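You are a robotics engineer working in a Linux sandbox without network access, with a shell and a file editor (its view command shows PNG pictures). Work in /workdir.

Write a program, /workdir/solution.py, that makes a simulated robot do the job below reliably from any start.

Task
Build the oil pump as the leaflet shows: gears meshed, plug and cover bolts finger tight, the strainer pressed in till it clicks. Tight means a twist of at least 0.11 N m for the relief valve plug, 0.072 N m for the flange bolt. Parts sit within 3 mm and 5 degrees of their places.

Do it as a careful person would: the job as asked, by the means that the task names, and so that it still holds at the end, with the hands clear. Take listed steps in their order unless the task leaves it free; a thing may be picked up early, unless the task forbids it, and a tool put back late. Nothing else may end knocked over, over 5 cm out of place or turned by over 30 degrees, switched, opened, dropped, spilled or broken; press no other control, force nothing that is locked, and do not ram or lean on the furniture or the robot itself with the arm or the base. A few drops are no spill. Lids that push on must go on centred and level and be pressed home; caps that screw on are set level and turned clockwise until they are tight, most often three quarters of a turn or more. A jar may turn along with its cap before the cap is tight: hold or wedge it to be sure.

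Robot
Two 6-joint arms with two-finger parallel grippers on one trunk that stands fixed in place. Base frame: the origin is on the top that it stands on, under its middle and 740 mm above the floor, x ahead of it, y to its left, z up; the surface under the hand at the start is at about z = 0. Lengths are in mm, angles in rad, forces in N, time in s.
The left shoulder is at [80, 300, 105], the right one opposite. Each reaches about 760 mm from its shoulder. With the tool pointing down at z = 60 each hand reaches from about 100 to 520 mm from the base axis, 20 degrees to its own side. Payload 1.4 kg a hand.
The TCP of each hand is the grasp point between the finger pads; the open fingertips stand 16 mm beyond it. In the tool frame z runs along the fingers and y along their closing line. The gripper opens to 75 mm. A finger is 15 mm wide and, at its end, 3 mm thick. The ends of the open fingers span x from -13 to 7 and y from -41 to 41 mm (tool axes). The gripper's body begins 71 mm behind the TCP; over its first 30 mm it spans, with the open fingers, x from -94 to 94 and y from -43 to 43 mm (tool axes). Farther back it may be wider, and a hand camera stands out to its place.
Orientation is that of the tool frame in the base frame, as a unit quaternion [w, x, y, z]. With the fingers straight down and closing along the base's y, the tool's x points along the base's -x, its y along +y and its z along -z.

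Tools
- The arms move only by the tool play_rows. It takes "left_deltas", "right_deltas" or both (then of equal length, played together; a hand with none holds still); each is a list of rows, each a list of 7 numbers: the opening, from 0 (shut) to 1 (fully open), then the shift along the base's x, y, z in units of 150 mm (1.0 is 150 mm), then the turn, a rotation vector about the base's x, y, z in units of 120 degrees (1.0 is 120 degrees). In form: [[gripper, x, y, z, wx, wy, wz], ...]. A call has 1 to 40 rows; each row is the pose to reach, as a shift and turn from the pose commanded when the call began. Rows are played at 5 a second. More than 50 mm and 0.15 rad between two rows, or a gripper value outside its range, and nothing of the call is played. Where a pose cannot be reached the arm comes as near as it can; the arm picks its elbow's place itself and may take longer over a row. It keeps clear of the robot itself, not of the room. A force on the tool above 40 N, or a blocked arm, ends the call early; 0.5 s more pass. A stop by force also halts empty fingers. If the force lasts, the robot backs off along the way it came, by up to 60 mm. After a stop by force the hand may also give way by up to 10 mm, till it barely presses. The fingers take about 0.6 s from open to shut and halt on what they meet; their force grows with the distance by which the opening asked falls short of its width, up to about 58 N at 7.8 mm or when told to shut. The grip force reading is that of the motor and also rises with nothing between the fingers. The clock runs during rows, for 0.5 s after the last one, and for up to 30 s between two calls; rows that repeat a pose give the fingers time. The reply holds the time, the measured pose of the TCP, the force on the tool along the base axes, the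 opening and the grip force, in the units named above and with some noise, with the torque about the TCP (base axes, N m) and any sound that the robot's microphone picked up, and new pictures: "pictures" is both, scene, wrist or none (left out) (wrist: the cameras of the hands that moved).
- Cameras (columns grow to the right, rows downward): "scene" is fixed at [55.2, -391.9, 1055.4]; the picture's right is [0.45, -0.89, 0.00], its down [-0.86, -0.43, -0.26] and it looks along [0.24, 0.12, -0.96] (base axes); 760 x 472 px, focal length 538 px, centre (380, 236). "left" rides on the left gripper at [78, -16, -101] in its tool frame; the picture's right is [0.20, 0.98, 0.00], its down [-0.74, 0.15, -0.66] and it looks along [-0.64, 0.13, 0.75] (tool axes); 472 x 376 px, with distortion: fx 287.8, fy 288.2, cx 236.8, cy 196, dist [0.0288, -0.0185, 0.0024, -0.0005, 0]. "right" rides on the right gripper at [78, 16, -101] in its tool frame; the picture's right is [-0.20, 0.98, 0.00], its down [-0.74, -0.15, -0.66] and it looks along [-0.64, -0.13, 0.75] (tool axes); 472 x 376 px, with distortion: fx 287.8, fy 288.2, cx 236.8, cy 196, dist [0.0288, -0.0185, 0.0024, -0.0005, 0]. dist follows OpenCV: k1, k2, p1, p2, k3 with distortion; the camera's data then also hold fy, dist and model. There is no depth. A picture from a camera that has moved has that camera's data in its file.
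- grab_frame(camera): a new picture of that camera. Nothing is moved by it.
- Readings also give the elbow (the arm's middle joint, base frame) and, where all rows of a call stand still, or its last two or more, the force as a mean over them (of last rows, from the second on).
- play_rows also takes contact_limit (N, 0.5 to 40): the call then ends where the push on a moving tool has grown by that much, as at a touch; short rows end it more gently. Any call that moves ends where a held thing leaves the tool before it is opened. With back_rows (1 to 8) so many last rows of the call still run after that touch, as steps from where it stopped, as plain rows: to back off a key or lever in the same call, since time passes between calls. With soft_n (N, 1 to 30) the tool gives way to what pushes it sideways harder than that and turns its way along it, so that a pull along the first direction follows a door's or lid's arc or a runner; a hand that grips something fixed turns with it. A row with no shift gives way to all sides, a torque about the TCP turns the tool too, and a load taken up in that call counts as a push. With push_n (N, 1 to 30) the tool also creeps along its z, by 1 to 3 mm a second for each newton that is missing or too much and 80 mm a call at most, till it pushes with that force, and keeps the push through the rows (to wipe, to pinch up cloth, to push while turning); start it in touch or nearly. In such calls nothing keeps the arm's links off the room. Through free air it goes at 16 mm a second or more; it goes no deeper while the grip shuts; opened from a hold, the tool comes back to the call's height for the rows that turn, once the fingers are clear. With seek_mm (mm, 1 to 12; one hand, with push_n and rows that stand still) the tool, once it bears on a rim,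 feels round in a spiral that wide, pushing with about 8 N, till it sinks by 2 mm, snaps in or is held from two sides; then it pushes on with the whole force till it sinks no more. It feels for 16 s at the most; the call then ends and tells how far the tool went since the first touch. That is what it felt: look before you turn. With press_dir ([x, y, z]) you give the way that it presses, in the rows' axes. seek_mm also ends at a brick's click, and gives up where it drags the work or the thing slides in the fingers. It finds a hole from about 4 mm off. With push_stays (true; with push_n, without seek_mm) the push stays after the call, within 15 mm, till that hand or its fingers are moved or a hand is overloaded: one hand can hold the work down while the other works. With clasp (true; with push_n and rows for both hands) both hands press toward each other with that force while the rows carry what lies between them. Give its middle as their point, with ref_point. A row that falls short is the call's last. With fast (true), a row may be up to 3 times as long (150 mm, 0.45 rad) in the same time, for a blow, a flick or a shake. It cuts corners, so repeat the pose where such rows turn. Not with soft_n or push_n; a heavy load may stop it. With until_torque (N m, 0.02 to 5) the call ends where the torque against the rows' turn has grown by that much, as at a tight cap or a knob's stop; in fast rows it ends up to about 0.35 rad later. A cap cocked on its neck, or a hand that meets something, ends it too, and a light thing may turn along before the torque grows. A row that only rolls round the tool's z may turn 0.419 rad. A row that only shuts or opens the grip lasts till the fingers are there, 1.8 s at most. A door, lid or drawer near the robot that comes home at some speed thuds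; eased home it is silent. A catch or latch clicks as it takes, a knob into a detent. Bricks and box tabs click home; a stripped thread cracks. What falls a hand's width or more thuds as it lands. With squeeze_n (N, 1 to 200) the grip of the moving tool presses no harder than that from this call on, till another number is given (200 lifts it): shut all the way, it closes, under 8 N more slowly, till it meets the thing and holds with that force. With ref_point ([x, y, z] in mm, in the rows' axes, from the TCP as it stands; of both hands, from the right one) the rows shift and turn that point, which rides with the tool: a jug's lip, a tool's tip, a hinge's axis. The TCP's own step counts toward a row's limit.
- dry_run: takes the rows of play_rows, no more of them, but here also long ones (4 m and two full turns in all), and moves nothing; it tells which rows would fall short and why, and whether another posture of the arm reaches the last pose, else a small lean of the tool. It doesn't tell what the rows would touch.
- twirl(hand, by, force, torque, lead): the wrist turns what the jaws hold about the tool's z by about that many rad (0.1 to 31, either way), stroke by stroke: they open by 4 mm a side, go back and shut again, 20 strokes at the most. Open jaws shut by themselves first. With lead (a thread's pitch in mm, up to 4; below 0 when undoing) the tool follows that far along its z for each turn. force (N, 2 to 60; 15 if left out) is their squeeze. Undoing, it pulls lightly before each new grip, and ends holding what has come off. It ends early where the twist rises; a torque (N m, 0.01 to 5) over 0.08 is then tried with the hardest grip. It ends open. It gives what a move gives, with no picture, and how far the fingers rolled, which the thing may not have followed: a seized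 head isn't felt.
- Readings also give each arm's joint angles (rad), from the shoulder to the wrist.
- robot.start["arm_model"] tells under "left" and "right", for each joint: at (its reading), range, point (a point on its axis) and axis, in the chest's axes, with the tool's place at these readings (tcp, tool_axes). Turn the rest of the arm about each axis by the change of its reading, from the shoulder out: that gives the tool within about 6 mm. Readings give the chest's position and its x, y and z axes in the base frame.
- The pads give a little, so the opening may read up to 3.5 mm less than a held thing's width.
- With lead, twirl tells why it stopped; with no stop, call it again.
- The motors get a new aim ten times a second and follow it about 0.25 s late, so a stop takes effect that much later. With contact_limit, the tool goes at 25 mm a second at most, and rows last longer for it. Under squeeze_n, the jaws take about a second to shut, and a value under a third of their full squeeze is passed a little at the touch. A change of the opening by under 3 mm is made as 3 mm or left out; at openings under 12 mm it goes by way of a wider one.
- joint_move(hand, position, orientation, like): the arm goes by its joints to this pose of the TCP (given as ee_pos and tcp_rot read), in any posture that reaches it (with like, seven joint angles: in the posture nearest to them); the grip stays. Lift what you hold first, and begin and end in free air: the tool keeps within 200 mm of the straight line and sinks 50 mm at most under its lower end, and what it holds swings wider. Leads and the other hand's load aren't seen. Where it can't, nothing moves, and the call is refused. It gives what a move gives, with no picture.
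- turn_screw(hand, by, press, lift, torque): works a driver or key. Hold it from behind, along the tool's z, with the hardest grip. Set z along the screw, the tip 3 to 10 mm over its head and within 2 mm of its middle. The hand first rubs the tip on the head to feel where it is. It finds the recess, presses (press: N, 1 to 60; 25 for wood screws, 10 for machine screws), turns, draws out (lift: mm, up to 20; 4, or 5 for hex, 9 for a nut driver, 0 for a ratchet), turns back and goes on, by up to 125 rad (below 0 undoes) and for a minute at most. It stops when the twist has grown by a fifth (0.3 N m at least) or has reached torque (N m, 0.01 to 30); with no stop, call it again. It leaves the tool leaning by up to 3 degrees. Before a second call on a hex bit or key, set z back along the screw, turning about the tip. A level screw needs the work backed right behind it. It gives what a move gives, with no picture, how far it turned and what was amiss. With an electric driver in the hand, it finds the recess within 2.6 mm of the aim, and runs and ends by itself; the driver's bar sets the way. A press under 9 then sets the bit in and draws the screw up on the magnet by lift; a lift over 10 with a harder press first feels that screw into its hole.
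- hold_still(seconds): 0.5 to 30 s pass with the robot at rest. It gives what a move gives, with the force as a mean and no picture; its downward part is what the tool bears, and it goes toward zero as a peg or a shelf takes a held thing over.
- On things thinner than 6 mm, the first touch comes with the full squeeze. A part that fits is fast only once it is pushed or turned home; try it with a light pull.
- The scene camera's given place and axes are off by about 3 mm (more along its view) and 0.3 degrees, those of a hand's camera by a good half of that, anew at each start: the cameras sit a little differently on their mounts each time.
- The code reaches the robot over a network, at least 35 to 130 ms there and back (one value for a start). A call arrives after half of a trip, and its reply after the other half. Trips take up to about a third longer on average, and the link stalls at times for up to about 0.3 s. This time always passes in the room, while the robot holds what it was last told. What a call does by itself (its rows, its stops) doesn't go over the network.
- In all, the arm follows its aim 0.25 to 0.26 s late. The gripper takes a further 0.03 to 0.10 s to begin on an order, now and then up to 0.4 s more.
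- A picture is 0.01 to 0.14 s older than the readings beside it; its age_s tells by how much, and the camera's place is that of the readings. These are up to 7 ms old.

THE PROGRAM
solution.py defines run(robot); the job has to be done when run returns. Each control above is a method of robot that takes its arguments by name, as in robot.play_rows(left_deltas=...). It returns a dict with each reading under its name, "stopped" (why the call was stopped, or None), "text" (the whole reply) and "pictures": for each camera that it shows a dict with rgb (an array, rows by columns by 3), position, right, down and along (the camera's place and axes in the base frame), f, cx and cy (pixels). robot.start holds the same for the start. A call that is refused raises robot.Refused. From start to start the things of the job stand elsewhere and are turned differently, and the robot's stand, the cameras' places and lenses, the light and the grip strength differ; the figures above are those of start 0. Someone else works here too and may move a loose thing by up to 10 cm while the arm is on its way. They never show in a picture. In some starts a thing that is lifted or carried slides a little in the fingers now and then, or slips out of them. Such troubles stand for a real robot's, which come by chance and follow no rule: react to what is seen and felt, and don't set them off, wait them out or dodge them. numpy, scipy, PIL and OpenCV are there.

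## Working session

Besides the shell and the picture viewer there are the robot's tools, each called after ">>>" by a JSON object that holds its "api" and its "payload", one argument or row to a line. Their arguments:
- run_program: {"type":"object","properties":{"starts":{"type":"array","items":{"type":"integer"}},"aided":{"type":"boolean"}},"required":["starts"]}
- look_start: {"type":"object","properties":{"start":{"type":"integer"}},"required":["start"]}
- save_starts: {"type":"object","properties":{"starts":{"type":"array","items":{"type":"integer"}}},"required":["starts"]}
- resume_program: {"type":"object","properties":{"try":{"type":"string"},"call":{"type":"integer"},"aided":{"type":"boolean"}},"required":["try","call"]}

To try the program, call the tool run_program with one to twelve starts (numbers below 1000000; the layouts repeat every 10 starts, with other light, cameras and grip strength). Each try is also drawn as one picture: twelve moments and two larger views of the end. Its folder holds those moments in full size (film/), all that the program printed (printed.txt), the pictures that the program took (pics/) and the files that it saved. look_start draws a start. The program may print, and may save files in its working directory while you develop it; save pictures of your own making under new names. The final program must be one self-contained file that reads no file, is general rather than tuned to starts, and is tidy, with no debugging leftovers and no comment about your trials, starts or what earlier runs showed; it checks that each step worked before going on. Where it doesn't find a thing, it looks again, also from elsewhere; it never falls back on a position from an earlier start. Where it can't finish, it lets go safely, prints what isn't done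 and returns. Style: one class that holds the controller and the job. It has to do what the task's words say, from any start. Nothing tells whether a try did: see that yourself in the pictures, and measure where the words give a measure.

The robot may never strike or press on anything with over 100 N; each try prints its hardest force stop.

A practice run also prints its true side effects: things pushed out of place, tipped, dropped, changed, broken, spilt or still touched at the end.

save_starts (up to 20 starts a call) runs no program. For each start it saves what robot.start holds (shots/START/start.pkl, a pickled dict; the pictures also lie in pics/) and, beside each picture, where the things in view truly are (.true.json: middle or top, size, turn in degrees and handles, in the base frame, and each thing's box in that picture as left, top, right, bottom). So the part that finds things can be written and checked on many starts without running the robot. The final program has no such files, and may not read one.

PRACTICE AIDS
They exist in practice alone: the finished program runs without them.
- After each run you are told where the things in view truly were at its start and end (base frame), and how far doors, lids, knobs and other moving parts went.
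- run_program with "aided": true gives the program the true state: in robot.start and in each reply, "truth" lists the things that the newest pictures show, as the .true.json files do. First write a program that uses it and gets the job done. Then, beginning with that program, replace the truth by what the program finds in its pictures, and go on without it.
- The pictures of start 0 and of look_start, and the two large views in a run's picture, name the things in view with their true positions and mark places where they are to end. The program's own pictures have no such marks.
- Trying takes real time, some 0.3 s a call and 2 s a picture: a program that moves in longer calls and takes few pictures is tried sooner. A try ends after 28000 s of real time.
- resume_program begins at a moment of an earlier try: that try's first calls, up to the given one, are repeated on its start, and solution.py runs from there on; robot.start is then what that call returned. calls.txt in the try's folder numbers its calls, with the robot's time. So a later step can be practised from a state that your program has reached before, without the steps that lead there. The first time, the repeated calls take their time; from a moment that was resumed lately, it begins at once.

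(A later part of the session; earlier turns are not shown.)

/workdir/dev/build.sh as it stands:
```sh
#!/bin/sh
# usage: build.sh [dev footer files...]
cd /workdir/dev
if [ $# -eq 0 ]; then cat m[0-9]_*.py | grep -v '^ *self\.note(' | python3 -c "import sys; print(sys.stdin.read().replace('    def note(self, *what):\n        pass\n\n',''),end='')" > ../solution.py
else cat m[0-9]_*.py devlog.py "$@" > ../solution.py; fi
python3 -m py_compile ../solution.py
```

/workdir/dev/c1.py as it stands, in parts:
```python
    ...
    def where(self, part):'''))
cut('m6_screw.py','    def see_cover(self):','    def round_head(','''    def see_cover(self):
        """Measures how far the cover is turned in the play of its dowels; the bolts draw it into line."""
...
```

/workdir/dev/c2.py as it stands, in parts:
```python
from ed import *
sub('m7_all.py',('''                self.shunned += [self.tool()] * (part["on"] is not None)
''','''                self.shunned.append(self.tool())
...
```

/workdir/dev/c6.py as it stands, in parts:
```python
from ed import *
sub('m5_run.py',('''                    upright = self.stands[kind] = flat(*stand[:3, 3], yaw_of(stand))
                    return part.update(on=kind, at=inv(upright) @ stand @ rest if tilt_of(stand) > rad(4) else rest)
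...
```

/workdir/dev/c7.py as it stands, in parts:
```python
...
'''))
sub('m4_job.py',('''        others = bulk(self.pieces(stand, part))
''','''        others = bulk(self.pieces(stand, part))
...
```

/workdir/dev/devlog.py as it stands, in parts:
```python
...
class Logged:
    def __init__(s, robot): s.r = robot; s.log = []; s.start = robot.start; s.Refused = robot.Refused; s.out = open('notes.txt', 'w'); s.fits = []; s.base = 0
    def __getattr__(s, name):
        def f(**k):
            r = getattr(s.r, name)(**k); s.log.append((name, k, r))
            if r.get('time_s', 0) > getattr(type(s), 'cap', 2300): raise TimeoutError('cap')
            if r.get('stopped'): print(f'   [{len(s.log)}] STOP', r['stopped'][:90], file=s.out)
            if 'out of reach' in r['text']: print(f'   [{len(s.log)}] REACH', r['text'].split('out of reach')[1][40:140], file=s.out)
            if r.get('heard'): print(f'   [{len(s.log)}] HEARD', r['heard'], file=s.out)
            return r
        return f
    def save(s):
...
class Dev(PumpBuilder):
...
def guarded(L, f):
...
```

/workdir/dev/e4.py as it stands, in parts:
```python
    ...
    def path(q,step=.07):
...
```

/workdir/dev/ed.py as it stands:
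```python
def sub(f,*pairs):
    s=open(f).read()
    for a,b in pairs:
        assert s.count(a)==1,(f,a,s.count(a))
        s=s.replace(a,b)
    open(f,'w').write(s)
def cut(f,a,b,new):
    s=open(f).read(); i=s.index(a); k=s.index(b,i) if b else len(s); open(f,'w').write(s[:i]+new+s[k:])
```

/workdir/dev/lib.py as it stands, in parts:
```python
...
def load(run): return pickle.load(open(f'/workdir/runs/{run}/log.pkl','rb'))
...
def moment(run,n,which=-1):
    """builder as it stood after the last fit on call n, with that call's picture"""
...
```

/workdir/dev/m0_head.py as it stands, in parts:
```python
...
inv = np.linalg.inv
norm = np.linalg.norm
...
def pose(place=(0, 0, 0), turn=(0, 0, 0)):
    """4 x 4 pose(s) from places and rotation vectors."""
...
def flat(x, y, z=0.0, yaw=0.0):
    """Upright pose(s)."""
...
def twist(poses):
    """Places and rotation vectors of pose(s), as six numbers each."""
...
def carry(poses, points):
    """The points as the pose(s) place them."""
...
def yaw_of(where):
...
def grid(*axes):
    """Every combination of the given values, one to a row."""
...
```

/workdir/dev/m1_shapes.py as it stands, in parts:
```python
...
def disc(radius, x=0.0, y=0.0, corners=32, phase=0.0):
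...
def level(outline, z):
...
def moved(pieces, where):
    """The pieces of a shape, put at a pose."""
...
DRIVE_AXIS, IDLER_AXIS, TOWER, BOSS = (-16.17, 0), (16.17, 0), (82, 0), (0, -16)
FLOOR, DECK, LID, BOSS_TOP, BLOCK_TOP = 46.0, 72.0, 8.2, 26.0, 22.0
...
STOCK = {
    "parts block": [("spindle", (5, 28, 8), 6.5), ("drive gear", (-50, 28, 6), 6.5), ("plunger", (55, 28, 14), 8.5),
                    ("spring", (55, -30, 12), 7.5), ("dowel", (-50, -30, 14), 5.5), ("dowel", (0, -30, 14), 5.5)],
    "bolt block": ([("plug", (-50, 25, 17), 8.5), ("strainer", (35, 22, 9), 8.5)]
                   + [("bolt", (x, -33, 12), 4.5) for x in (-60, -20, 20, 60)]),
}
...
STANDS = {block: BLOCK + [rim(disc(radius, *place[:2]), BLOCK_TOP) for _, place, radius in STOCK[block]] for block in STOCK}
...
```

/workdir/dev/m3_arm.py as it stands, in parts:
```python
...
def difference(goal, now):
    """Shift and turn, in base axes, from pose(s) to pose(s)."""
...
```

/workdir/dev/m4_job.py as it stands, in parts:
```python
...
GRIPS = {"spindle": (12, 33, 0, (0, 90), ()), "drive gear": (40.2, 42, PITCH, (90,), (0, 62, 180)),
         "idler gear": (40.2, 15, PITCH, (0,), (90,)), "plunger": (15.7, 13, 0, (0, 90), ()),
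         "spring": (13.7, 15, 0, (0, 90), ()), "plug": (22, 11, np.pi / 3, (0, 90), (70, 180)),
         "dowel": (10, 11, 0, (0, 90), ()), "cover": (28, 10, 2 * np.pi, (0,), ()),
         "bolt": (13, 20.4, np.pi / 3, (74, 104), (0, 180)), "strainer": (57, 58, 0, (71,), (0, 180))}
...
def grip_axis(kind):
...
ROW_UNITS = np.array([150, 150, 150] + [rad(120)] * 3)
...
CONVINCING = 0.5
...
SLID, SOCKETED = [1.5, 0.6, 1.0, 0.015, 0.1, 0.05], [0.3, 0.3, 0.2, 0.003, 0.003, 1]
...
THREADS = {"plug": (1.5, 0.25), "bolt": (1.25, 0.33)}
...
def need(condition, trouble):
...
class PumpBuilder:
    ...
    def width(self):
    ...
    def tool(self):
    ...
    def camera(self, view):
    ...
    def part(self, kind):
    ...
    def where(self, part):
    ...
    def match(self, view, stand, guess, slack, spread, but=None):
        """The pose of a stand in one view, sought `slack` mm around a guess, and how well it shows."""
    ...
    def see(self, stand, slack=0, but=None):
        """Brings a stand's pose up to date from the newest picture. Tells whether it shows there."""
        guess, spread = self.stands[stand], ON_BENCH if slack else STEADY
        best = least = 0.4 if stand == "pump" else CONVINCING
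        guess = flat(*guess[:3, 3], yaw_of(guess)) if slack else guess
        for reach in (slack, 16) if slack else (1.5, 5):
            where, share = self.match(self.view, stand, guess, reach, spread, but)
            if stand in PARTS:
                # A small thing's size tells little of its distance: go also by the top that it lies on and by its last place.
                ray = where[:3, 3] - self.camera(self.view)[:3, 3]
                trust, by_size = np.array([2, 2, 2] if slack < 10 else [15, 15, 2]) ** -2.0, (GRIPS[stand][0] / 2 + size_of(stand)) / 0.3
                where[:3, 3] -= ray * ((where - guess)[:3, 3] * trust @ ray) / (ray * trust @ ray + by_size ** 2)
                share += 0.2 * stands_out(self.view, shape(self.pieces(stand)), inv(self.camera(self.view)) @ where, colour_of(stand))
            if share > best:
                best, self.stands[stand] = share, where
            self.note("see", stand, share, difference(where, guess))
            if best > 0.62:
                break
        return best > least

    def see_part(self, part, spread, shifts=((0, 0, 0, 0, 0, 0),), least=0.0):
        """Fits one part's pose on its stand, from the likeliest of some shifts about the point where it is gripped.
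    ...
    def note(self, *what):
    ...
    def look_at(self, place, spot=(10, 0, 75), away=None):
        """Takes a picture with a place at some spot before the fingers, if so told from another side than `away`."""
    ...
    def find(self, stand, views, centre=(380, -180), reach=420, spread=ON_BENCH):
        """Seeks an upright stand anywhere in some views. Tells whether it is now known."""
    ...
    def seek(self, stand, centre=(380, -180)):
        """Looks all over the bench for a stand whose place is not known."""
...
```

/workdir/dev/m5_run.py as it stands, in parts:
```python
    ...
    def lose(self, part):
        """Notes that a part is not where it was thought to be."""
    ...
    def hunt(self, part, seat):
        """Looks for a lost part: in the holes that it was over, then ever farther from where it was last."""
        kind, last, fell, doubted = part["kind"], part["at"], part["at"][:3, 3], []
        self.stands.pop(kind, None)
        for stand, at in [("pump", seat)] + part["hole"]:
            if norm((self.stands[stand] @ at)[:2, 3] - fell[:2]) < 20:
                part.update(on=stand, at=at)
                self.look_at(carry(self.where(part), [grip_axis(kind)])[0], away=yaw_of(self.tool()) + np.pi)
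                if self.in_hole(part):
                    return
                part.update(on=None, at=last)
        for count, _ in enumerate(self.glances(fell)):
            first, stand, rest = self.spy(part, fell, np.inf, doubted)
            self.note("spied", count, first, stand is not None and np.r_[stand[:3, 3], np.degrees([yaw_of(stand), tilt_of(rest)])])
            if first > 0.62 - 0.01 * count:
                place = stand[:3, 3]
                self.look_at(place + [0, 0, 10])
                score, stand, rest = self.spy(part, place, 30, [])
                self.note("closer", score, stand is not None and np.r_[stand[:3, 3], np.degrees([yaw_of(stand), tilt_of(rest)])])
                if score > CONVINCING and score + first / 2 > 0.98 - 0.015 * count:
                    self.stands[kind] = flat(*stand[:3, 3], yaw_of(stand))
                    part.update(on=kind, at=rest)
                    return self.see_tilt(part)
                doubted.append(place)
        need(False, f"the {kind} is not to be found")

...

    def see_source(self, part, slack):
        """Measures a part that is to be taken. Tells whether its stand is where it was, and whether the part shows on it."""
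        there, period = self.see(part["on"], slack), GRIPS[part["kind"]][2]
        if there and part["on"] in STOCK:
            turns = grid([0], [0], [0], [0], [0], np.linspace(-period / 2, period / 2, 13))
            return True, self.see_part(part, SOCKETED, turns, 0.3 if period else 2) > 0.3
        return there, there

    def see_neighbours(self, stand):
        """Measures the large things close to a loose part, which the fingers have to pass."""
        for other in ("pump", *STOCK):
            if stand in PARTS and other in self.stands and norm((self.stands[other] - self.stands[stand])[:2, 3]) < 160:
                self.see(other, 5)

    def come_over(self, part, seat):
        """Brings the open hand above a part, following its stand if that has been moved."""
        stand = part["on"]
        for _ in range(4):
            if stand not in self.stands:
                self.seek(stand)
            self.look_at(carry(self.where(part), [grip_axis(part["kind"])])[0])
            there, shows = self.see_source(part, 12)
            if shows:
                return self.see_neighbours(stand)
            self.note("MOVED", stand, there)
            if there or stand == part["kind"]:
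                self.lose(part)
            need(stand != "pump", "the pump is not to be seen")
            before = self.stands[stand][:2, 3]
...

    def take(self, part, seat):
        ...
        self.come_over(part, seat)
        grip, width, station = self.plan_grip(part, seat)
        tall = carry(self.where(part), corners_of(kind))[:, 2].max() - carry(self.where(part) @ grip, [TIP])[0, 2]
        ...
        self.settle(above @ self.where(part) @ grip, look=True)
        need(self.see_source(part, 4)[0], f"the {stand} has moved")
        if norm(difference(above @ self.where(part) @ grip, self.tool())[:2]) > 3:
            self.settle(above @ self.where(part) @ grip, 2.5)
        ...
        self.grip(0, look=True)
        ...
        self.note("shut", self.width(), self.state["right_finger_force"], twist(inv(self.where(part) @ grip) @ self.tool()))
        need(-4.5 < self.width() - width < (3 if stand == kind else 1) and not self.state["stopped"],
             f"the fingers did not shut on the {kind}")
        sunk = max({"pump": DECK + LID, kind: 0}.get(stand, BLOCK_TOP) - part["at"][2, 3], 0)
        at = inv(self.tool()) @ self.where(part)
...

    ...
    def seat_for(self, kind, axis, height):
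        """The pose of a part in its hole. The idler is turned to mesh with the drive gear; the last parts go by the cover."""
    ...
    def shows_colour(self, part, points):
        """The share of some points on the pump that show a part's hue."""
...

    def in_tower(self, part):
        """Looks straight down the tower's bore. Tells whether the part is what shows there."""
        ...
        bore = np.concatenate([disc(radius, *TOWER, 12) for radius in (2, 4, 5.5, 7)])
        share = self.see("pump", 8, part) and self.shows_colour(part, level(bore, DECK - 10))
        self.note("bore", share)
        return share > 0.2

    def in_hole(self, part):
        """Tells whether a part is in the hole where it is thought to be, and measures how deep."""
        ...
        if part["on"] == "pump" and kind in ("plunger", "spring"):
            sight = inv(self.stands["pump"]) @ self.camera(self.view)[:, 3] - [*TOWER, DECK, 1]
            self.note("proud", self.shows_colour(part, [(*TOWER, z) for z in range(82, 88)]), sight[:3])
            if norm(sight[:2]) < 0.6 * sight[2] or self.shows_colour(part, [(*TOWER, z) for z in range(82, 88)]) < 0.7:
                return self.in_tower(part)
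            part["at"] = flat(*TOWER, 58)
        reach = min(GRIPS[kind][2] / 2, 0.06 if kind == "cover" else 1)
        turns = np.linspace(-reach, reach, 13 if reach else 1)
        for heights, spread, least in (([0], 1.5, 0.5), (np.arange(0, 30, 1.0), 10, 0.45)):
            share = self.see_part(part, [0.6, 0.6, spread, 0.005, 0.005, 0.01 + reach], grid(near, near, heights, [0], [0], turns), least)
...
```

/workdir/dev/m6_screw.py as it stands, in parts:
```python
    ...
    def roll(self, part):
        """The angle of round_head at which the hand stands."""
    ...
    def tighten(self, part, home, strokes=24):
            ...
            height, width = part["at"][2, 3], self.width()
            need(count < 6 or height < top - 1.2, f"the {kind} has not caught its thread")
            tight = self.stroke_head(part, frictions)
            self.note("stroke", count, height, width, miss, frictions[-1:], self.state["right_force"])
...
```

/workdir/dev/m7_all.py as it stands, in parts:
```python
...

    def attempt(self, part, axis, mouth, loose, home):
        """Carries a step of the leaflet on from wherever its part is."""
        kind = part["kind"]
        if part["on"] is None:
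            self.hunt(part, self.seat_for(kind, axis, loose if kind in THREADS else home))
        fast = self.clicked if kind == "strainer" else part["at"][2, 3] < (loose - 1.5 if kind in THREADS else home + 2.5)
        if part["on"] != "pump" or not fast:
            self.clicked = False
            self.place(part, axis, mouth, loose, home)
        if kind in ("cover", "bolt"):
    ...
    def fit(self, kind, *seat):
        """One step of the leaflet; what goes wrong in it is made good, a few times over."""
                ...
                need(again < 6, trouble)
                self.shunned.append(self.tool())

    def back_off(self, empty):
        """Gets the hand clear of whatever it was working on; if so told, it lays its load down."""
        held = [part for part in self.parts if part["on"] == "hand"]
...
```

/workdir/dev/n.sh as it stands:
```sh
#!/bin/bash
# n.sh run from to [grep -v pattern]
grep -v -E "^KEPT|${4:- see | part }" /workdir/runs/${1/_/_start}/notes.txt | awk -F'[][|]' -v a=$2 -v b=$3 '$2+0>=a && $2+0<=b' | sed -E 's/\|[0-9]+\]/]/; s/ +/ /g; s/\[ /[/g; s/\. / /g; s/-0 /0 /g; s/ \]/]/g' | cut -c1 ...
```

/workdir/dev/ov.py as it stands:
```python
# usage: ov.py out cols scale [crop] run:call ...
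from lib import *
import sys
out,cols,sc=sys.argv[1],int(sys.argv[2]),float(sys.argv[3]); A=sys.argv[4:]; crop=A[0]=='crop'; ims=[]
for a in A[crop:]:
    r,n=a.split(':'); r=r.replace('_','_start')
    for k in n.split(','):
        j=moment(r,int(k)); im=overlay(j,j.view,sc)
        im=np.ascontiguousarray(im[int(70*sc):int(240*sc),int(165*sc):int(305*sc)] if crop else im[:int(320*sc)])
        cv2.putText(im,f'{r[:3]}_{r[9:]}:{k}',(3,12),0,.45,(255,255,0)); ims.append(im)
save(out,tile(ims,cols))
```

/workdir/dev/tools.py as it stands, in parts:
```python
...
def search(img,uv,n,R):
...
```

```bash
cd /workdir/dev; python3 - <<'E'
from lib import *
st,log=load('025_start22')
print(log[306][2]['text'][:900])
# integrate the commanded pose from the last stop
cmd=None
for n,(nm,k,r) in enumerate(log,1):
    P=pose(r['right_ee_pos'],Rotation.from_quat(np.roll(r['right_tcp_rot'],-1)).as_rotvec()) if 'right_ee_pos' in r else None
    if cmd is not None and 'right_deltas' in k:
        d=np.array(k['right_deltas'][-1][1:])*ROW_UNITS; cmd=pose(cmd[:3,3]+d[:3],d[3:])@pose(-cmd[:3,3])@cmd
    if cmd is None or r.get('stopped'): cmd=P
    if n in (250,262,270,272,273,274,275,276,277,278,279,280,281,297,305,306,307,310,315,316,319,320,338,345,352,383,400,450): print(n,(difference(P,cmd)*[1,1,1,57.3,57.3,57.3]).round(1),round(r['time_s']))
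E
```

```text
time_s: 1015.0
left_ee_pos: [210.0, 390.5, 131.4]
left_tcp_rot: [0.002, 0.003, 1.0, -0.005]
left_force: [0.0, 0.2, 0.0]
left_mean force: [-0.08, -0.13, -0.2]
left_wrist_torque: [-0.02, -0.01, 0.01]
left_gripper_width: 75.0
left_finger_force: 0.1
left_joint angles: [-0.443, -0.222, 0.0, 1.995, 1.368, 1.56, -0.45]
left_elbow: [26.0, 283.8, 362.9]
right_ee_pos: [428.5, -206.1, 107.2]
right_tcp_rot: [0.033, -0.6, 0.799, -0.026]
right_force: [7.6, 1.2, 4.3]
right_mean force: [8.47, 1.04, 3.85]
right_wrist_torque: [-0.13, -0.03, 0.01]
right_gripper_width: 12.5
right_finger_force: 54.4
right_joint angles: [0.356, 0.445, 0.0, 1.351, 1.269, 1.602, -0.932]
right_elbow: [184.8, -252.9, 342.8]
right joints allow a turn about the tool's z of: [3.142, -1.047]
chest position: [0.1, 0.1, 105.0]
chest axes: [[1.0, 0.0, 0.0], [0.0, 1.0, 0.0], [0.0, 0.0, 1.0]]
stops so far: 1, the hardest at 41 N
250 [-0.6 -2.4 -2.  -1.2 -0.2  0.5] 847
262 [-0.7 -2.1 -4.9  2.  -0.8 -0.5] 884
270 [-0.6 -2.8 -4.6 -1.3 -0.5 -0.4] 910
272 [-1.4 -2.8 -2.1 -1.4 -0.3 -0.2] 915
273 [-3.9 -3.1 -3.5 -1.   1.8  1.4] 923
274 [-3.9 -2.7 -4.6 -0.9  1.6  0.9] 926
275 [-2.5 -3.5 -4.2 -1.2  1.4  1.1] 928
276 [-4.1  0.1  1.4  0.6  1.6  0.5] 932
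277 [-3.2  0.6  2.5  1.1  1.5  0.4] 934
278 [-3.   1.2  3.5  1.1  1.3  0.5] 937
279 [-2.8  1.5  4.2  1.2  1.   0.3] 939
280 [-2.7  1.5  4.8  1.6  0.9 -0.1] 942
281 [-2.1  1.7  5.9  1.5  0.8 -0. ] 945
297 [-0.1 -1.8 -5.9  0.3 -1.9 -0.2] 988
305 [-2.  -4.5 -3.3  0.2 -1.3 -0.2] 1008
306 [ 5.4 -6.5 -2.2 -0.3 -3.3  0.4] 1012
307 [ 10.1 -10.4  -1.4  -1.2  -4.7   0.6] 1015
310 [ 15.2 -12.1  -0.7  -2.   -5.9   0.9] 1026
315 [24.6 -9.9 -0.6 -1.7 -8.1  1.3] 1042
316 [-0.4 -3.4 -4.   0.4 -1.7  0.3] 1046
319 [-3.9 -1.3 -2.2  1.  -1.4 -0.2] 1054
320 [-2.3 -1.4 -4.2  1.1 -1.9 -0.3] 1056
338 [-3.8 -4.6 -4.8 -0.2 -0.8 -1.1] 1141
345 [-1.9 -3.1 -3.9  0.7 -1.4 -0.6] 1162
352 [-13.4  -3.5  -5.4   0.7   1.5  -0.5] 1180
383 [-1.5 -1.4 -3.6  1.8 -0.8  0.1] 1286
400 [ 0.4 -1.1 -1.6 -0.4 -0.1 -0.2] 1332
450 [-0.3 -0.1 -2.7  0.3  0.2  0.3] 1486
```

```bash
cd /workdir/dev; python3 ov.py a.png 4 0.85 025_22:305,306,315,316; ./n.sh 025_22 305 306 XX; ./n.sh 025_22 315 316 XX; cat /workdir/runs/025_start22/calls.txt | sed -n 305,308p | cut -c1-200
```

```text
[305] see pump 0.76 [-0.4 -2 0 0 0 0]
[305] part spring 0.95 [-0.5 0 0 0 0 -0.2] 21
[306] see pump 0.77 [-2.4 2.4 0.2 0.1 0.2 0.1]
[306] part spring 0.91 [0.1 -0.2 0 -0.1 0.1 0] 22
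[306] hover [-2.8 -11.4 5.2 -2.3 0.5 0.4] T[432, -216] z[78, 105] y-175 t3
[315] see pump 0.77 [-0.2 -0.1 0.1 0.2 0.5 0]
[315] part spring 0.92 [-0.1 0 0 -0.1 0.3 0] 25
[315] hover [4.3 -12.4 3.7 -2.8 -0.4 0.7] T[434, -209] z[76, 103] y-176 t3
[316] see pump 0.81 [2.2 -2.4 0.1 -0.1 0.2 0]
[316] part spring 0.82 [0.2 0.1 0 -0.1 0.1 -0.2] 22
[316] hover [5.1 22 0.5 4.9 -1.1 -0.8] T[403, -200] z[73, 100] y-177 t5
305 1008.0 s play_rows
306 1011.6 s play_rows
307 1015.0 s play_rows
308 1018.1 s play_rows
```

View /workdir/v/a.png

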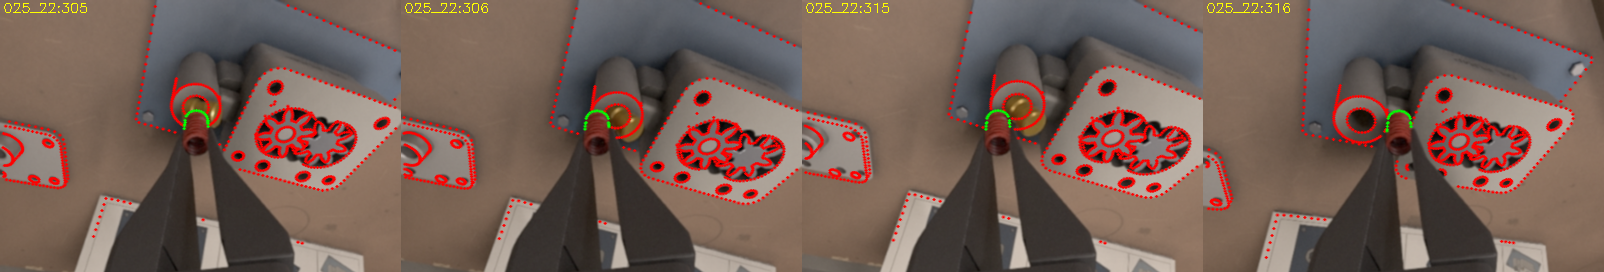

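```bash
cd /workdir/dev; ./n.sh 025_22 218 226 " see | part |spied" | cut -c1-125; grep -h -E "proud|bore" ../runs/02[45]_start*/notes.txt | sed -E 's/\|[0-9]+\]/]/; s/ +/ /g' | awk '/proud/{p=$0;next} {print p, $2,$3; p=""}' | grep -E "z\[(1[0-9]|3[5-9]|5[0-9]|6[0-9]|7[0-9])," | sed -E 's/T\[[^]]*\] //; s/ y-?[0-9]+//' | cut -c1-70 | paste - - | head -30
```

```text
[218] hover [1.1 1.5 0.6 0.9 -0.4 -0.3] T[420, -212] z[81, 104] y-67 t4
[219] hover [0.1 1.6 2.9 0.4 -0.4 -0.1] T[420, -213] z[83, 106] y-67 t4
[220] hover [1.4 0.5 3.3 0.3 0.8 0.2] T[421, -211] z[84, 107] y-66 t4
[221] sunk 6 [-0.2 -0.4 -4.4 -0.1 0.2 -0.2] [-3.7, -1.9, -2.2] T[422, -212] z[76, 99] y-67 t4
[222] sunk 10.00 [-1.6 1.3 -8.3 -0.2 0.6 -0.1] [3.0, 2.4, 5.1] T[420, -214] z[72, 95] y-66 t4
[224] proud 1.00 [20 -34.2 168.2] T[422, -207] z[64, 91] y-87 t30
[226] bore 1.00
[226] ===== spring
[162] proud 0.00 [-56.5 -59.5 151.2] z[15, 37] t0 bore 0.40	[177] proud 0.00 [-54.8 -57.6 151.4] z[37, 63] t0 bore 0.35
[185] proud 0.00 [-51.6 -57.1 148. ] z[15, 37] t0 bore 0.31	[214] proud 0.00 [-51.2 -56.6 147.1] z[37, 63] t0 bore 0.35
[155] proud 0.00 [ 2.9 -79.3 152.8] z[15, 41] t0 bore 0.65	[145] proud 0.00 [-58.2 -61.4 152.4] z[15, 37] t0 bore 0.23
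[215] proud 0.00 [-71.1 -44. 150.8] z[37, 63] t0 bore 0.31	[119] proud 0.00 [-60.8 -70.1 140.6] z[15, 37] t0 bore 0.27
[134] proud 0.00 [-59.6 -71.7 140.6] z[37, 63] t0 bore 0.42	[72] proud 0.00 [-58.8 -66. 141.6] z[15, 37] t0 bore 0.42
[86] proud 0.00 [-58.1 -67.6 143.1] z[37, 63] t0 bore 0.35	[76] proud 0.00 [-60.6 -74.3 140.9] z[15, 37] t0 bore 0.31
[90] proud 0.00 [-60.8 -72.1 141. ] z[37, 63] t0 bore 0.31	[74] proud 0.00 [-17.5 -77.6 151.6] z[15, 37] t0 bore 0.25
[88] proud 0.00 [-57.4 -67.8 142.8] z[37, 63] t0 bore 0.33	[325] proud 0.00 [ 40.9 -67.5 153.8] z[37, 63] t0 bore 0.40
[188] proud 0.67 [ 63.9 -105.5 98.2] z[65, 91] t68 bore 0.98	[166] proud 0.00 [-64.6 25.3 133.9] z[15, 37] t0 bore 0.92
[198] proud 1.00 [ 30.4 -37. 167. ] z[64, 91] t57 bore 1.00	[224] proud 1.00 [ 20. -34.2 168.2] z[64, 91] t30 bore 1.00
[239] proud 0.00 [ 26.8 -66.6 151.1] z[63, 93] t62 bore 0.00	[382] proud 0.67 [ 12.8 -140.1 18.9] z[67, 89] t102 bore 0.81
```

```bash
cd /workdir/dev; ./n.sh 025_13 144 166 " see |spied" | cut -c1-115; ./n.sh 025_13 200 210 " see | part |spied" | cut -c1-115; for a in "11 68 92" "15 160 168" "17 175 190"; do set -- $a; echo == $1; ./n.sh 025_$1 $2 $3 " see | part |spied|seated" | cut -c1-115; done
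```

```text
[144] DROPPED 27 [373.6 -206.7 96]
[144] TROUBLE the bolt is lost
[147] part bolt 0.96 [0 0 -0.2 -0.1 0 4.7] 86
[147] seated 0.96 [0 0 -0.2 -0.1 0 4.7] T[373, -200] z[72, 97] y-6 t0
[148] grip bolt 0.00 0 2 4.81 2.26 False
[152] shut 11.80 52.30 [-1.1 -0.1 -0.9 0.2 -0.4 0] T[373, -200] z[72, 97] y-9 t0
 [154] STOP stopped in row 4 (right hand): the held thing left the tool; the commanded pose is now the
[154] TROUBLE the bolt is lost
[157] part bolt 1.01 [-0.3 0.1 -0.4 0 0 4] 90
[157] seated 1.01 [-0.3 0.1 -0.4 0 0 4] T[373, -200] z[72, 97] y-10 t0
[158] grip bolt 0.00 0 0 5.70 2.55 False
[163] shut 11.80 51.40 [0.2 -0.4 -0.3 0.1 0 0.1] T[373, -200] z[72, 97] y-11 t0
 [165] STOP stopped in row 5 (right hand): the held thing left the tool; the commanded pose is now the
[165] TROUBLE the bolt is lost
[201] seated 0.94 [-0.1 0.2 -0.6 0 -0.1 5.5] T[316, -144] z[72, 97] y-2 t0
[202] grip bolt 40.00 0 0 21.92 5.64 False
[206] shut 11.80 51.90 [-0.1 -0.4 -0.8 0.1 0 0] T[373, -200] z[72, 97] y-8 t0
 [208] STOP stopped in row 4 (right hand): the held thing left the tool; the commanded pose is now the
[208] TROUBLE the bolt is lost
[208] TROUBLE GAVE UP the bolt is lost T[373, -200] z[72, 97] y-6 t0
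[210] ===== bolt
== 11
[72] closer 0.82 [398 -159.9 78 31.5 0] T[410, -160] z[70, 100] y-12 t19
[73] grip bolt 7.00 0 3 12.32 2.27 False
[77] shut 0.00 42.90 [-1 -0.6 -0.6 0.1 -0.1 0] T[410, -160] z[70, 100] y-12 t19
[77] TROUBLE the fingers did not shut on the bolt
[80] grip bolt 7.00 0 20 10.19 2.95 False
[85] shut 0.00 42.80 [2.8 -0.7 0.5 -0.3 0 -0.2] T[412, -161] z[72, 97] y-29 t0
[85] TROUBLE the fingers did not shut on the bolt
[88] grip bolt 40.00 0 2 19.18 3.78 False
[92] shut 0.00 42.90 [0.6 1.5 -5.2 -0.7 0.7 -0.2] T[412, -161] z[71, 97] y-27 t0
[92] TROUBLE the fingers did not shut on the bolt
== 15
[167] shut 0.00 46.40 [0.1 0.7 -0.4 -0.1 0.6 -0.5] T[452, 7] z[-6, 21] y32 t73
[167] TROUBLE the fingers did not shut on the bolt
== 17
[177] closer 0.89 [359.3 -195.8 79.7 58.4 0] T[368, -200] z[70, 103] y144 t28
[178] grip bolt 7.00 0 20 3.64 0.93 False
[182] shut 0.00 40.20 [0.4 0.7 -0.6 0.3 0.1 0.3] T[370, -197] z[70, 103] y150 t27
[182] TROUBLE the fingers did not shut on the bolt
[185] grip bolt 0.00 0 15 7.40 3.52 False
[190] shut 0.00 40.30 [3.1 -2.8 -1.2 -0.5 0 0] T[373, -200] z[72, 97] y139 t0
[190] TROUBLE the fingers did not shut on the bolt
```

```bash
cd /workdir/dev; cat > t25.py <<'E'
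from lib import *
import re
for d in sorted(glob.glob('/workdir/runs/02[45]_start*')):
    run=os.path.basename(d); kind=None; out=[]
    for l in open(d+'/notes.txt'):
        if '=====' in l: kind=l.split('===== ')[1].strip()
        m=re.match(r'\[(\d+)\|\d+\] (proud|bore) ([\d.]+)(.*)',l)
        if m:
            j=moment(run,int(m[1])); p=j.part(kind); z=re.search(r'z\[(-?\d+).* t(\d+)',m[4])
            out.append(f"{m[1]}{m[2][0]}{kind[0]} {j.shows_colour(p,level(disc(10.5,*TOWER,24),DECK)):.2f}"+(f" z{z[1]}t{z[2]}" if z else ''))
    if out: print(run[1:3],run[9:],' | '.join(o for o in out if ' 0.00' not in o or re.search('z[5-8]',o)),len(out))
E
python3 t25.py
```

```text
Traceback (most recent call last):
  File "/workdir/dev/t25.py", line 6, in <module>
    if '=====' in l: kind=l.split('===== ')[1].strip()
                          ~~~~~~~~~~~~~~~~~^^^
IndexError: list index out of range
```

```bash
cd /workdir/dev; sed -i "s/if '=====' in l: kind=.*/if '===== ' in l: kind=l.split('===== ')[1].strip()/; s/02\[45\]_start/025_start/" t25.py; python3 t25.py; grep -h "=====" ../runs/024_start6/notes.txt | head -3
```

```text
25 12 149pp 0.42 z64t68 | 211pp 0.33 z62t127 | 236ps 0.00 z6t89 6
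25 14 188pp 0.42 z65t68 | 189bp 0.25 2
25 18 182ps 0.42 z65t73 | 198ps 0.25 z64t57 | 200bs 0.25 5
25 22 204pp 0.50 z63t29 | 224pp 0.29 z64t30 | 226bp 0.25 | 239ps 0.00 z63t62 | 320ps 0.00 z8t180 | 324ps 0.00 z8t180 | 382ps 0.29 z67t102 | 383bs 0.21 11
[16|49] ===== spindle
[30|102] ===== drive gear
[44|142] ===== idler gear
```

```bash
cd /workdir/dev; cat > c8.py <<'E'
from ed import *
sub('m5_run.py',('''        share = self.see("pump", 8, part) and self.shows_colour(part, level(bore, DECK - 10))
        self.note("bore", share)
        return share > 0.2
''','''        share = self.see("pump", 8, part) and self.shows_colour(part, level(bore, DECK - 10))
        self.note("bore", share)
        return share > 0.15 and not self.sticks_out(part)
'''),('''    def in_tower(self, part):''','''    def sticks_out(self, part):
        """Tells whether a part covers any of the tower's top."""
        return self.shows_colour(part, level(disc(10.5, *TOWER, 24), DECK)) > 0.1

    def in_tower(self, part):'''),
('''            sight = inv(self.stands["pump"]) @ self.camera(self.view)[:, 3] - [*TOWER, DECK, 1]
            self.note("proud", self.shows_colour(part, [(*TOWER, z) for z in range(82, 88)]), sight[:3])
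            if norm(sight[:2]) < 0.6 * sight[2] or self.shows_colour(part, [(*TOWER, z) for z in range(82, 88)]) < 0.7:
                return self.in_tower(part)
            part["at"] = flat(*TOWER, 58)
''','''            self.note("proud", self.sticks_out(part))
            return not self.sticks_out(part) and self.in_tower(part)
'''),
('''        need(-4.5 < self.width() - width < (3 if stand == kind else 1) and not self.state["stopped"],
             f"the fingers did not shut on the {kind}")
''','''        if not -4.5 < self.width() - width < (3 if stand == kind else 1) or self.state["stopped"]:
            self.lose(part)
'''))
sub('m7_all.py',('''    def attempt(self, part, axis, mouth, loose, home):
        """Carries a step of the leaflet on from wherever its part is."""
        kind = part["kind"]
        if part["on"] is None:
            self.hunt(part, self.seat_for(kind, axis, loose if kind in THREADS else home))
        fast = self.clicked if kind == "strainer" else part["at"][2, 3] < (loose - 1.5 if kind in THREADS else home + 2.5)
        if part["on"] != "pump" or not fast:
            self.clicked = False
''','''    def attempt(self, part, axis, mouth, loose, home):
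        """Carries a step of the leaflet on from wherever its part is."""
        kind = part["kind"]
        rest = loose if kind in THREADS else home
        if part["on"] is None:
            self.hunt(part, self.seat_for(kind, axis, rest))
        if part["on"] != "pump" or not (self.clicked if kind == "strainer" else part["at"][2, 3] < rest + 2.5):
            self.clicked = False
'''))
sub('m6_screw.py',('''            need(count < 6 or height < top - 1.2, f"the {kind} has not caught its thread")
''','''            if count > 5 and height > top - 1.2:
                part["at"] = part["at"] @ pose([0, 0, 3])
                need(False, f"the {kind} has not caught its thread")
'''))
E
python3 c8.py; cat x17.py | head -30; grep -n "back_off" m7_all.py
```

```text
import os, random
START=int(os.getcwd().split('start')[-1]) if 'start' in os.getcwd() else 0
DROPS={1:(0,3,6,9,13),2:(1,4,5,10),3:(2,3,7,8,11),4:(0,4,5,12,13),5:(1,2,6,9,8)}
class Drop(Dev):
    def tighten(s, part, home): return Dev.tighten(s, part, home, 1)
    def insert(s, part, seat, depth):
        k=sum(p['on']=='pump' for p in s.parts)
        if k in s.drops and not part.get('dropped'):
            part['dropped']=True; rng=random.Random(START*20+k); real=s.robot.r
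            class Cut:
                def play_rows(_, right_deltas, **kw):
                    n=max(1,int(len(right_deltas)*rng.uniform(0.15,0.55))); rows=right_deltas[:n+2]
                    for r in rows[n:]: r[0]=min(1,(s.width()+14)/75)
                    return real.play_rows(right_deltas=rows, **kw)
            S=s.handiest(part,s.stands['pump']@seat); s.robot.r=Cut()
            try: s.travel(pose([0,0,depth+max(DECK-seat[2,3]-depth,0)+14])@S@inv(part['at']))
            finally: s.robot.r=real; s.aim=s.angles(); s.opening=min(75,part['width']+14)
            s.note('DROPPED',s.where(part)[:3,3]); s.lose(part)
        return Dev.insert(s, part, seat, depth)
    def fit(s, *step):
        part = s.some(step[0])
        try: Dev.fit(s, *step)
        except RuntimeError as e:
            s.note('TROUBLE', 'GAVE UP', e, s.true()); s.back_off(True)
            part.update(on='pump', at=flat(*step[1], step[4]))
def run(robot):
    L=Logged(robot); j=(Drop if START%10 in DROPS else Dev)(L); j.drops=DROPS.get(START%10); guarded(L, j.build)
45:                    self.back_off(again % 3 == 0)
52:    def back_off(self, empty):
72:            self.back_off(True)
```

```bash
cd /workdir/dev; ./n.sh 025_21 301 361 " part |spied|seated" | grep -v "see bolt 0" | cut -c1-110 | tail -32; python3 ov.py a.png 3 1.1 025_21:342,350,353
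```

```text
[342] grip bolt 25.00 0 0 8.87 1.65 False
[344] see bolt block 0.70 [-1.2 0 0.8 -0.6 -0.5 0.1]
[346] see bolt block 0.60 [0.4 0.2 0.4 0 -0.4 0.2]
[346] see bolt block 0.60 [0.4 0.2 0.4 0 -0.4 0.2]
[346] shut 15.10 56.30 [0.3 -0.2 1.3 0.3 0.2 -0.2] T[566, -461] z[12, 38] y17 t0
[346] TROUBLE the fingers did not shut on the bolt
[349] see bolt block 0.45 [0 0.4 1.2 -0.5 -0.1 0.6]
[349] see bolt block 0.46 [0.2 0.5 1 -0.4 -0.2 0.6]
[349] MOVED bolt block False
[349] found bolt block 0.50 [0 0 0.]
[350] found bolt block 0.50 [0 0 0.]
[351] found bolt block 0.54 [616.3 -417.9 -4.5]
[352] see bolt block 0.28 [2.2 -1.6 -0.7 -0.7 2.3 1.7]
[352] see bolt block 0.29 [2.2 -1.6 -0.7 -0.7 2.3 1.7]
[352] MOVED bolt block False
[352] found bolt block 0.50 [0 0 0.]
[353] found bolt block 0.50 [0 0 0.]
[354] found bolt block 0.50 [0 0 0.]
[355] found bolt block 0.64 [533.8 -398.8 -2.5]
[356] see bolt block 0.43 [0.2 0.9 0.2 -0.6 0.4 0]
[356] see bolt block 0.43 [0.3 0.9 0.2 -0.6 0.3 0]
[356] MOVED bolt block False
[356] found bolt block 0.50 [0 0 0.]
[357] found bolt block 0.50 [0 0 0.]
[358] found bolt block 0.51 [534.3 -397.1 -2.9]
[359] see bolt block 0.44 [1 -0.3 0.8 -0.5 -0.1 -0.5]
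[359] see bolt block 0.44 [1 -0.3 0.8 -0.5 -0.1 -0.5]
[359] MOVED bolt block False
[359] found bolt block 0.50 [0 0 0.]
[360] found bolt block 0.50 [0 0 0.]
[361] found bolt block 0.58 [534.1 -396.3 -1.3]
[361] TROUBLE the bolt block does not show well enough
```

View /workdir/v/a.png

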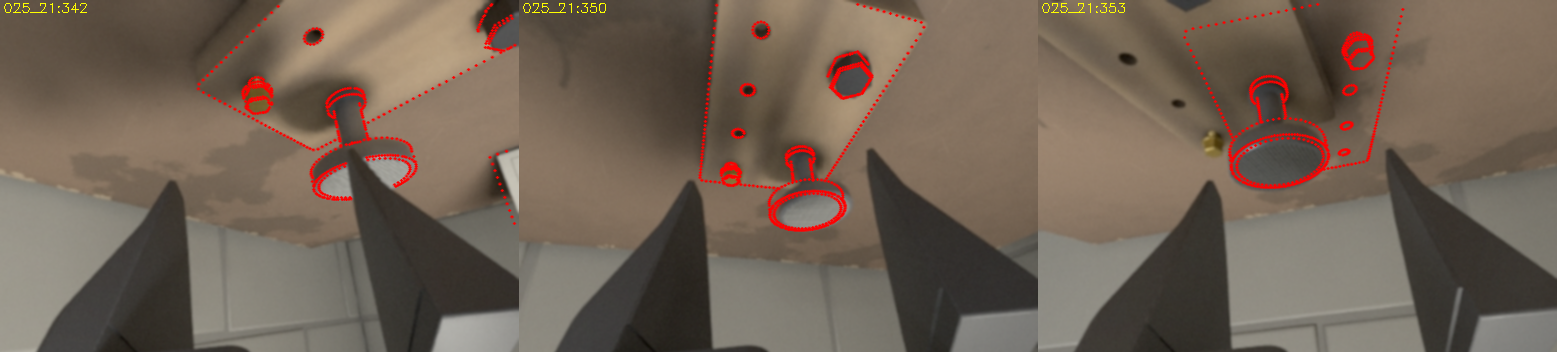

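```bash
cd /workdir/dev; cat > c9.py <<'E'
from ed import *
sub('m4_job.py',('''best = least = 0.4 if stand == "pump" else CONVINCING''','''best = least = 0.38 if stand in STANDS else CONVINCING'''))
cut('m5_run.py','    def see_source(self, part, slack):','    def see_neighbours','''    def see_source(self, part):
        """Measures a part in its block. Tells whether it shows there."""
        period = GRIPS[part["kind"]][2]
        turns = grid([0], [0], [0], [0], [0], np.linspace(-period / 2, period / 2, 13))
        return part["on"] not in STOCK or self.see_part(part, SOCKETED, turns, 0.3 if period else 2) > 0.3

''')
cut('m5_run.py','    def come_over(self, part, seat):','        grip, width, station = self.plan_grip','''    def face(self, part, away=None):
        """Looks at a part, following its stand if that has been moved."""
        stand = part["on"]
        for _ in range(4):
            if stand not in self.stands:
                self.seek(stand)
            self.look_at(carry(self.where(part), [grip_axis(part["kind"])])[0], away=away)
            if self.see(stand, 12):
                return
            self.note("MOVED", stand)
            if stand == part["kind"]:
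                self.lose(part)
            before, away = self.stands[stand][:2, 3], yaw_of(self.tool()) + np.pi
            if stand != "pump" and not self.find(stand, [self.view], before, 130):
                self.seek(stand, before)
        need(False, f"the {stand} does not show well enough")

    def take(self, part, seat):
        """Picks a part up. Returns where it has to be set down to be gripped anew, if anywhere."""
        kind, stand = part["kind"], part["on"]
        self.face(part)
        if not self.see_source(part):
            self.lose(part)
        self.see_neighbours(stand)
''')
sub('m5_run.py',('''        need(self.see_source(part, 4)[0], f"the {stand} has moved")
''','''        need(self.see(stand, 4), f"the {stand} has moved")
        self.see_source(part)
'''),('''                self.look_at(carry(self.where(part), [grip_axis(kind)])[0], away=yaw_of(self.tool()) + np.pi)
''','''                self.face(part, yaw_of(self.tool()) + np.pi)
'''))
E
python3 c9.py; grep -n "def hunt" -A12 m5_run.py; cat > x19.py <<'E'
def run(robot):
    L=Logged(robot); j=Dev(L); guarded(L, j.build)
E
sed -i "s/'cap', 2300/'cap', 3300/" devlog.py; ./build.sh x19.py
```

```text
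78:    def hunt(self, part, seat):
79-        """Looks for a lost part: in the holes that it was over, then ever farther from where it was last."""
80-        kind, last, fell, doubted = part["kind"], part["at"], part["at"][:3, 3], []
81-        self.stands.pop(kind, None)
82-        for stand, at in [("pump", seat)] + part["hole"]:
83-            if norm((self.stands[stand] @ at)[:2, 3] - fell[:2]) < 20:
84-                part.update(on=stand, at=at)
85-                self.face(part, yaw_of(self.tool()) + np.pi)
86-                if self.in_hole(part):
87-                    return
88-                part.update(on=None, at=last)
89-        for count, _ in enumerate(self.glances(fell)):
90-            first, stand, rest = self.spy(part, fell, np.inf, doubted)
```

```bash
cd /workdir/dev; cat > c10.py <<'E'
from ed import *
sub('m6_screw.py',('''            if count > 5 and height > top - 1.2:
                part["at"] = part["at"] @ pose([0, 0, 3])
                need(False, f"the {kind} has not caught its thread")
''','''            need(count < 6 or height < top - 1.2 or height < home + 2.2, f"the {kind} has not caught its thread")
'''))
sub('m7_all.py',('''        rest = loose if kind in THREADS else home
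        if part["on"] is None:
            self.hunt(part, self.seat_for(kind, axis, rest))
''','''        rest = loose if kind in THREADS else home
        if part["on"] is None:
            self.hunt(part, self.seat_for(kind, axis, home))
'''),('''                self.shunned.append(self.tool())
''','''                self.shunned.append(self.tool())
                if part["on"] == "pump":
                    part.update(on=None, at=self.where(part))
'''))
sub('m5_run.py',('''            if norm((self.stands[stand] @ at)[:2, 3] - fell[:2]) < 20:''','''            if stand in self.stands and norm((self.stands[stand] @ at)[:2, 3] - fell[:2]) < 20:'''))
cut('m5_run.py','        for heights, spread, least in (([0], 1.5, 0.5)',None,'''        fits = []
        for heights, spread, least in (([0], 1.5, 0.5), (np.arange(0, 30, 1.0), 10, 0.6 if kind in THREADS else 0.45)):
            part["at"] = rest
            share = self.see_part(part, [0.6, 0.6, spread, 0.005, 0.005, 0.01 + reach], grid(near, near, heights, [0], [0], turns))
            fits.append((share > least, share - spread / 70, part["at"]))
            self.note("seated", share, twist(inv(rest) @ part["at"]))
        shows, _, at = max(fits, key=lambda fit: fit[:2])
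        part["at"] = at if shows else rest
        return shows
''')
E
python3 c10.py; ./build.sh x19.py; cat > t26.py <<'E'
# replay in_hole on all logged 'seated' moments
from lib import *
import re, copy
from multiprocessing import Pool
def job(d):
    run=os.path.basename(d); out=[]; done=set(); st,log=load(run); fits=pickle.load(open(d+'/fits.pkl','rb'))
    for l in open(d+'/notes.txt'):
        m=re.match(r'\[(\d+)\|\d+\] seated ([\d.]+) .*T\[(.*)\] z\[(-?\d+).* t(\d+)',l)
        if not m or m[1] in done: continue
        done.add(m[1]); n=int(m[1]); F=[f for f in fits if f[0]==n]; kind=[f[1][1] for f in F if f[1][0]=='part'][0]
        if kind in('plunger','spring'): continue
        j=moment(run,n,0); j.note=lambda *w: N.append(w); N=[]
        P=[p for p in j.parts if p['kind']==kind and p['on'] in j.stands]; c=j.tool()[:3,3]+j.tool()[:3,2]*50
        p=min(P,key=lambda p:norm(np.cross(j.where(p)[:3,3]-j.tool()[:3,3],j.tool()[:3,2])))
        ok=j.in_hole(p); S=[w for w in N if w[0]=='seated']
        if S: out.append((run[1:3]+'_'+run[9:],n,kind,ok,p['at'][2,3],S[0][1],S[1][1],S[1][2][2],int(m[4]),int(m[5]),norm(j.where(p)[:2,3]-eval(m[3]))))
    return out
with Pool(2) as P: R=sum(P.map(job,sorted(glob.glob('/workdir/runs/02[45]_start*'))),[])
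pickle.dump(R,open('/tmp/t26.pkl','wb')); print(len(R))
for r in R:
    there=r[10]<18 and r[9]%180<6 and r[8]>10
    if r[3]!=there or (there and abs(r[4]-r[8])>2.4): print('%s %d %s ok=%d z%.0f s%.2f/%.2f dz%.0f | T z%d t%d off%.0f'%r)
E
time python3 t26.py
```

```text
218
24_1 336 bolt ok=1 z70 s0.58/0.51 dz4 | T z69 t17 off5
24_2 155 drive gear ok=1 z14 s0.99/0.98 dz-6 | T z18 t0 off11
24_3 200 dowel ok=1 z12 s0.62/0.59 dz-4 | T z17 t71 off5
24_3 215 dowel ok=1 z60 s0.50/0.50 dz-0 | T z67 t75 off3
24_5 77 drive gear ok=1 z13 s0.96/0.98 dz-7 | T z18 t0 off12
24_6 519 strainer ok=1 z80 s0.72/0.72 dz-4 | T z84 t0 off6
24_7 194 cover ok=1 z70 s0.86/0.86 dz-2 | T z72 t0 off3
24_7 507 strainer ok=1 z81 s0.71/0.70 dz-3 | T z84 t0 off4
24_8 587 strainer ok=1 z81 s0.63/0.63 dz-4 | T z84 t0 off2
25_11 270 strainer ok=1 z83 s0.86/0.86 dz-2 | T z85 t0 off4
25_13 201 bolt ok=1 z71 s0.94/0.95 dz-1 | T z72 t0 off84
25_14 86 drive gear ok=1 z5 s1.10/1.10 dz-2 | T z6 t0 off5
25_17 268 strainer ok=1 z9 s0.59/0.58 dz2 | T z6 t5 off4
25_18 359 cover ok=1 z75 s0.53/0.53 dz3 | T z72 t6 off1
25_22 171 drive gear ok=1 z14 s0.96/0.96 dz-6 | T z18 t0 off10
real	1m0.482s
user	1m57.611s
sys	0m1.849s
```

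```bash
cd /workdir/dev; python3 - <<'E'
import pickle
R=pickle.load(open('/tmp/t26.pkl','rb'))
for k in sorted({r[2] for r in R}):
    T=sorted(round(100*max(r[5],r[6])) for r in R if r[2]==k and r[10]<18 and r[9]%180<6 and r[8]>4)
    F=sorted((round(100*r[5]),round(100*r[6])) for r in R if r[2]==k and not(r[10]<18 and r[9]%180<6 and r[8]>4))
    print(k,len(T),'true',T[:8],'false',sorted(F,key=max)[-5:])
E
```

```text
bolt 65 true [63, 85, 86, 88, 88, 89, 89, 91] false [(28, 29), (40, 42), (36, 44), (58, 51), (94, 95)]
cover 16 true [72, 76, 78, 80, 81, 83, 86, 86] false [(26, 28), (53, 53)]
dowel 35 true [75, 76, 78, 78, 81, 82, 83, 83] false [(19, 15), (21, 15), (32, 16), (50, 50), (62, 59)]
drive gear 13 true [86, 87, 89, 90, 90, 90, 91, 91] false [(22, 22), (24, 24), (26, 25), (25, 30)]
idler gear 11 true [83, 85, 85, 86, 86, 87, 87, 89] false [(21, 19)]
plug 15 true [78, 80, 81, 83, 84, 85, 85, 86] false [(16, 19), (13, 25)]
spindle 11 true [72, 81, 83, 84, 84, 85, 86, 87] false [(19, 23), (25, 23), (26, 28), (27, 35), (20, 40)]
strainer 14 true [55, 58, 59, 63, 64, 66, 69, 71] false [(35, 35)]
```

```bash
cd /workdir/dev; python3 - <<'E'
from ed import *
cut('m5_run.py','        fits = []\n        for heights',None,'''        fits = []
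        for heights, spread in (([0], 1.5), (np.arange(0, 30, 1.0), 10)):
            part["at"] = rest
            share = self.see_part(part, [0.6, 0.6, spread, 0.005, 0.005, 0.01 + reach], grid(near, near, heights, [0], [0], turns))
            fits.append((share - spread / 70, part["at"]))
            self.note("seated", share, twist(inv(rest) @ part["at"]))
        share, at = max(fits, key=lambda fit: fit[0])
        shows = share > (0.4 if kind == "strainer" else 0.57)
        part["at"] = at if shows else rest
        return shows
''')
E
./build.sh x19.py
```

```text
(no output)
```

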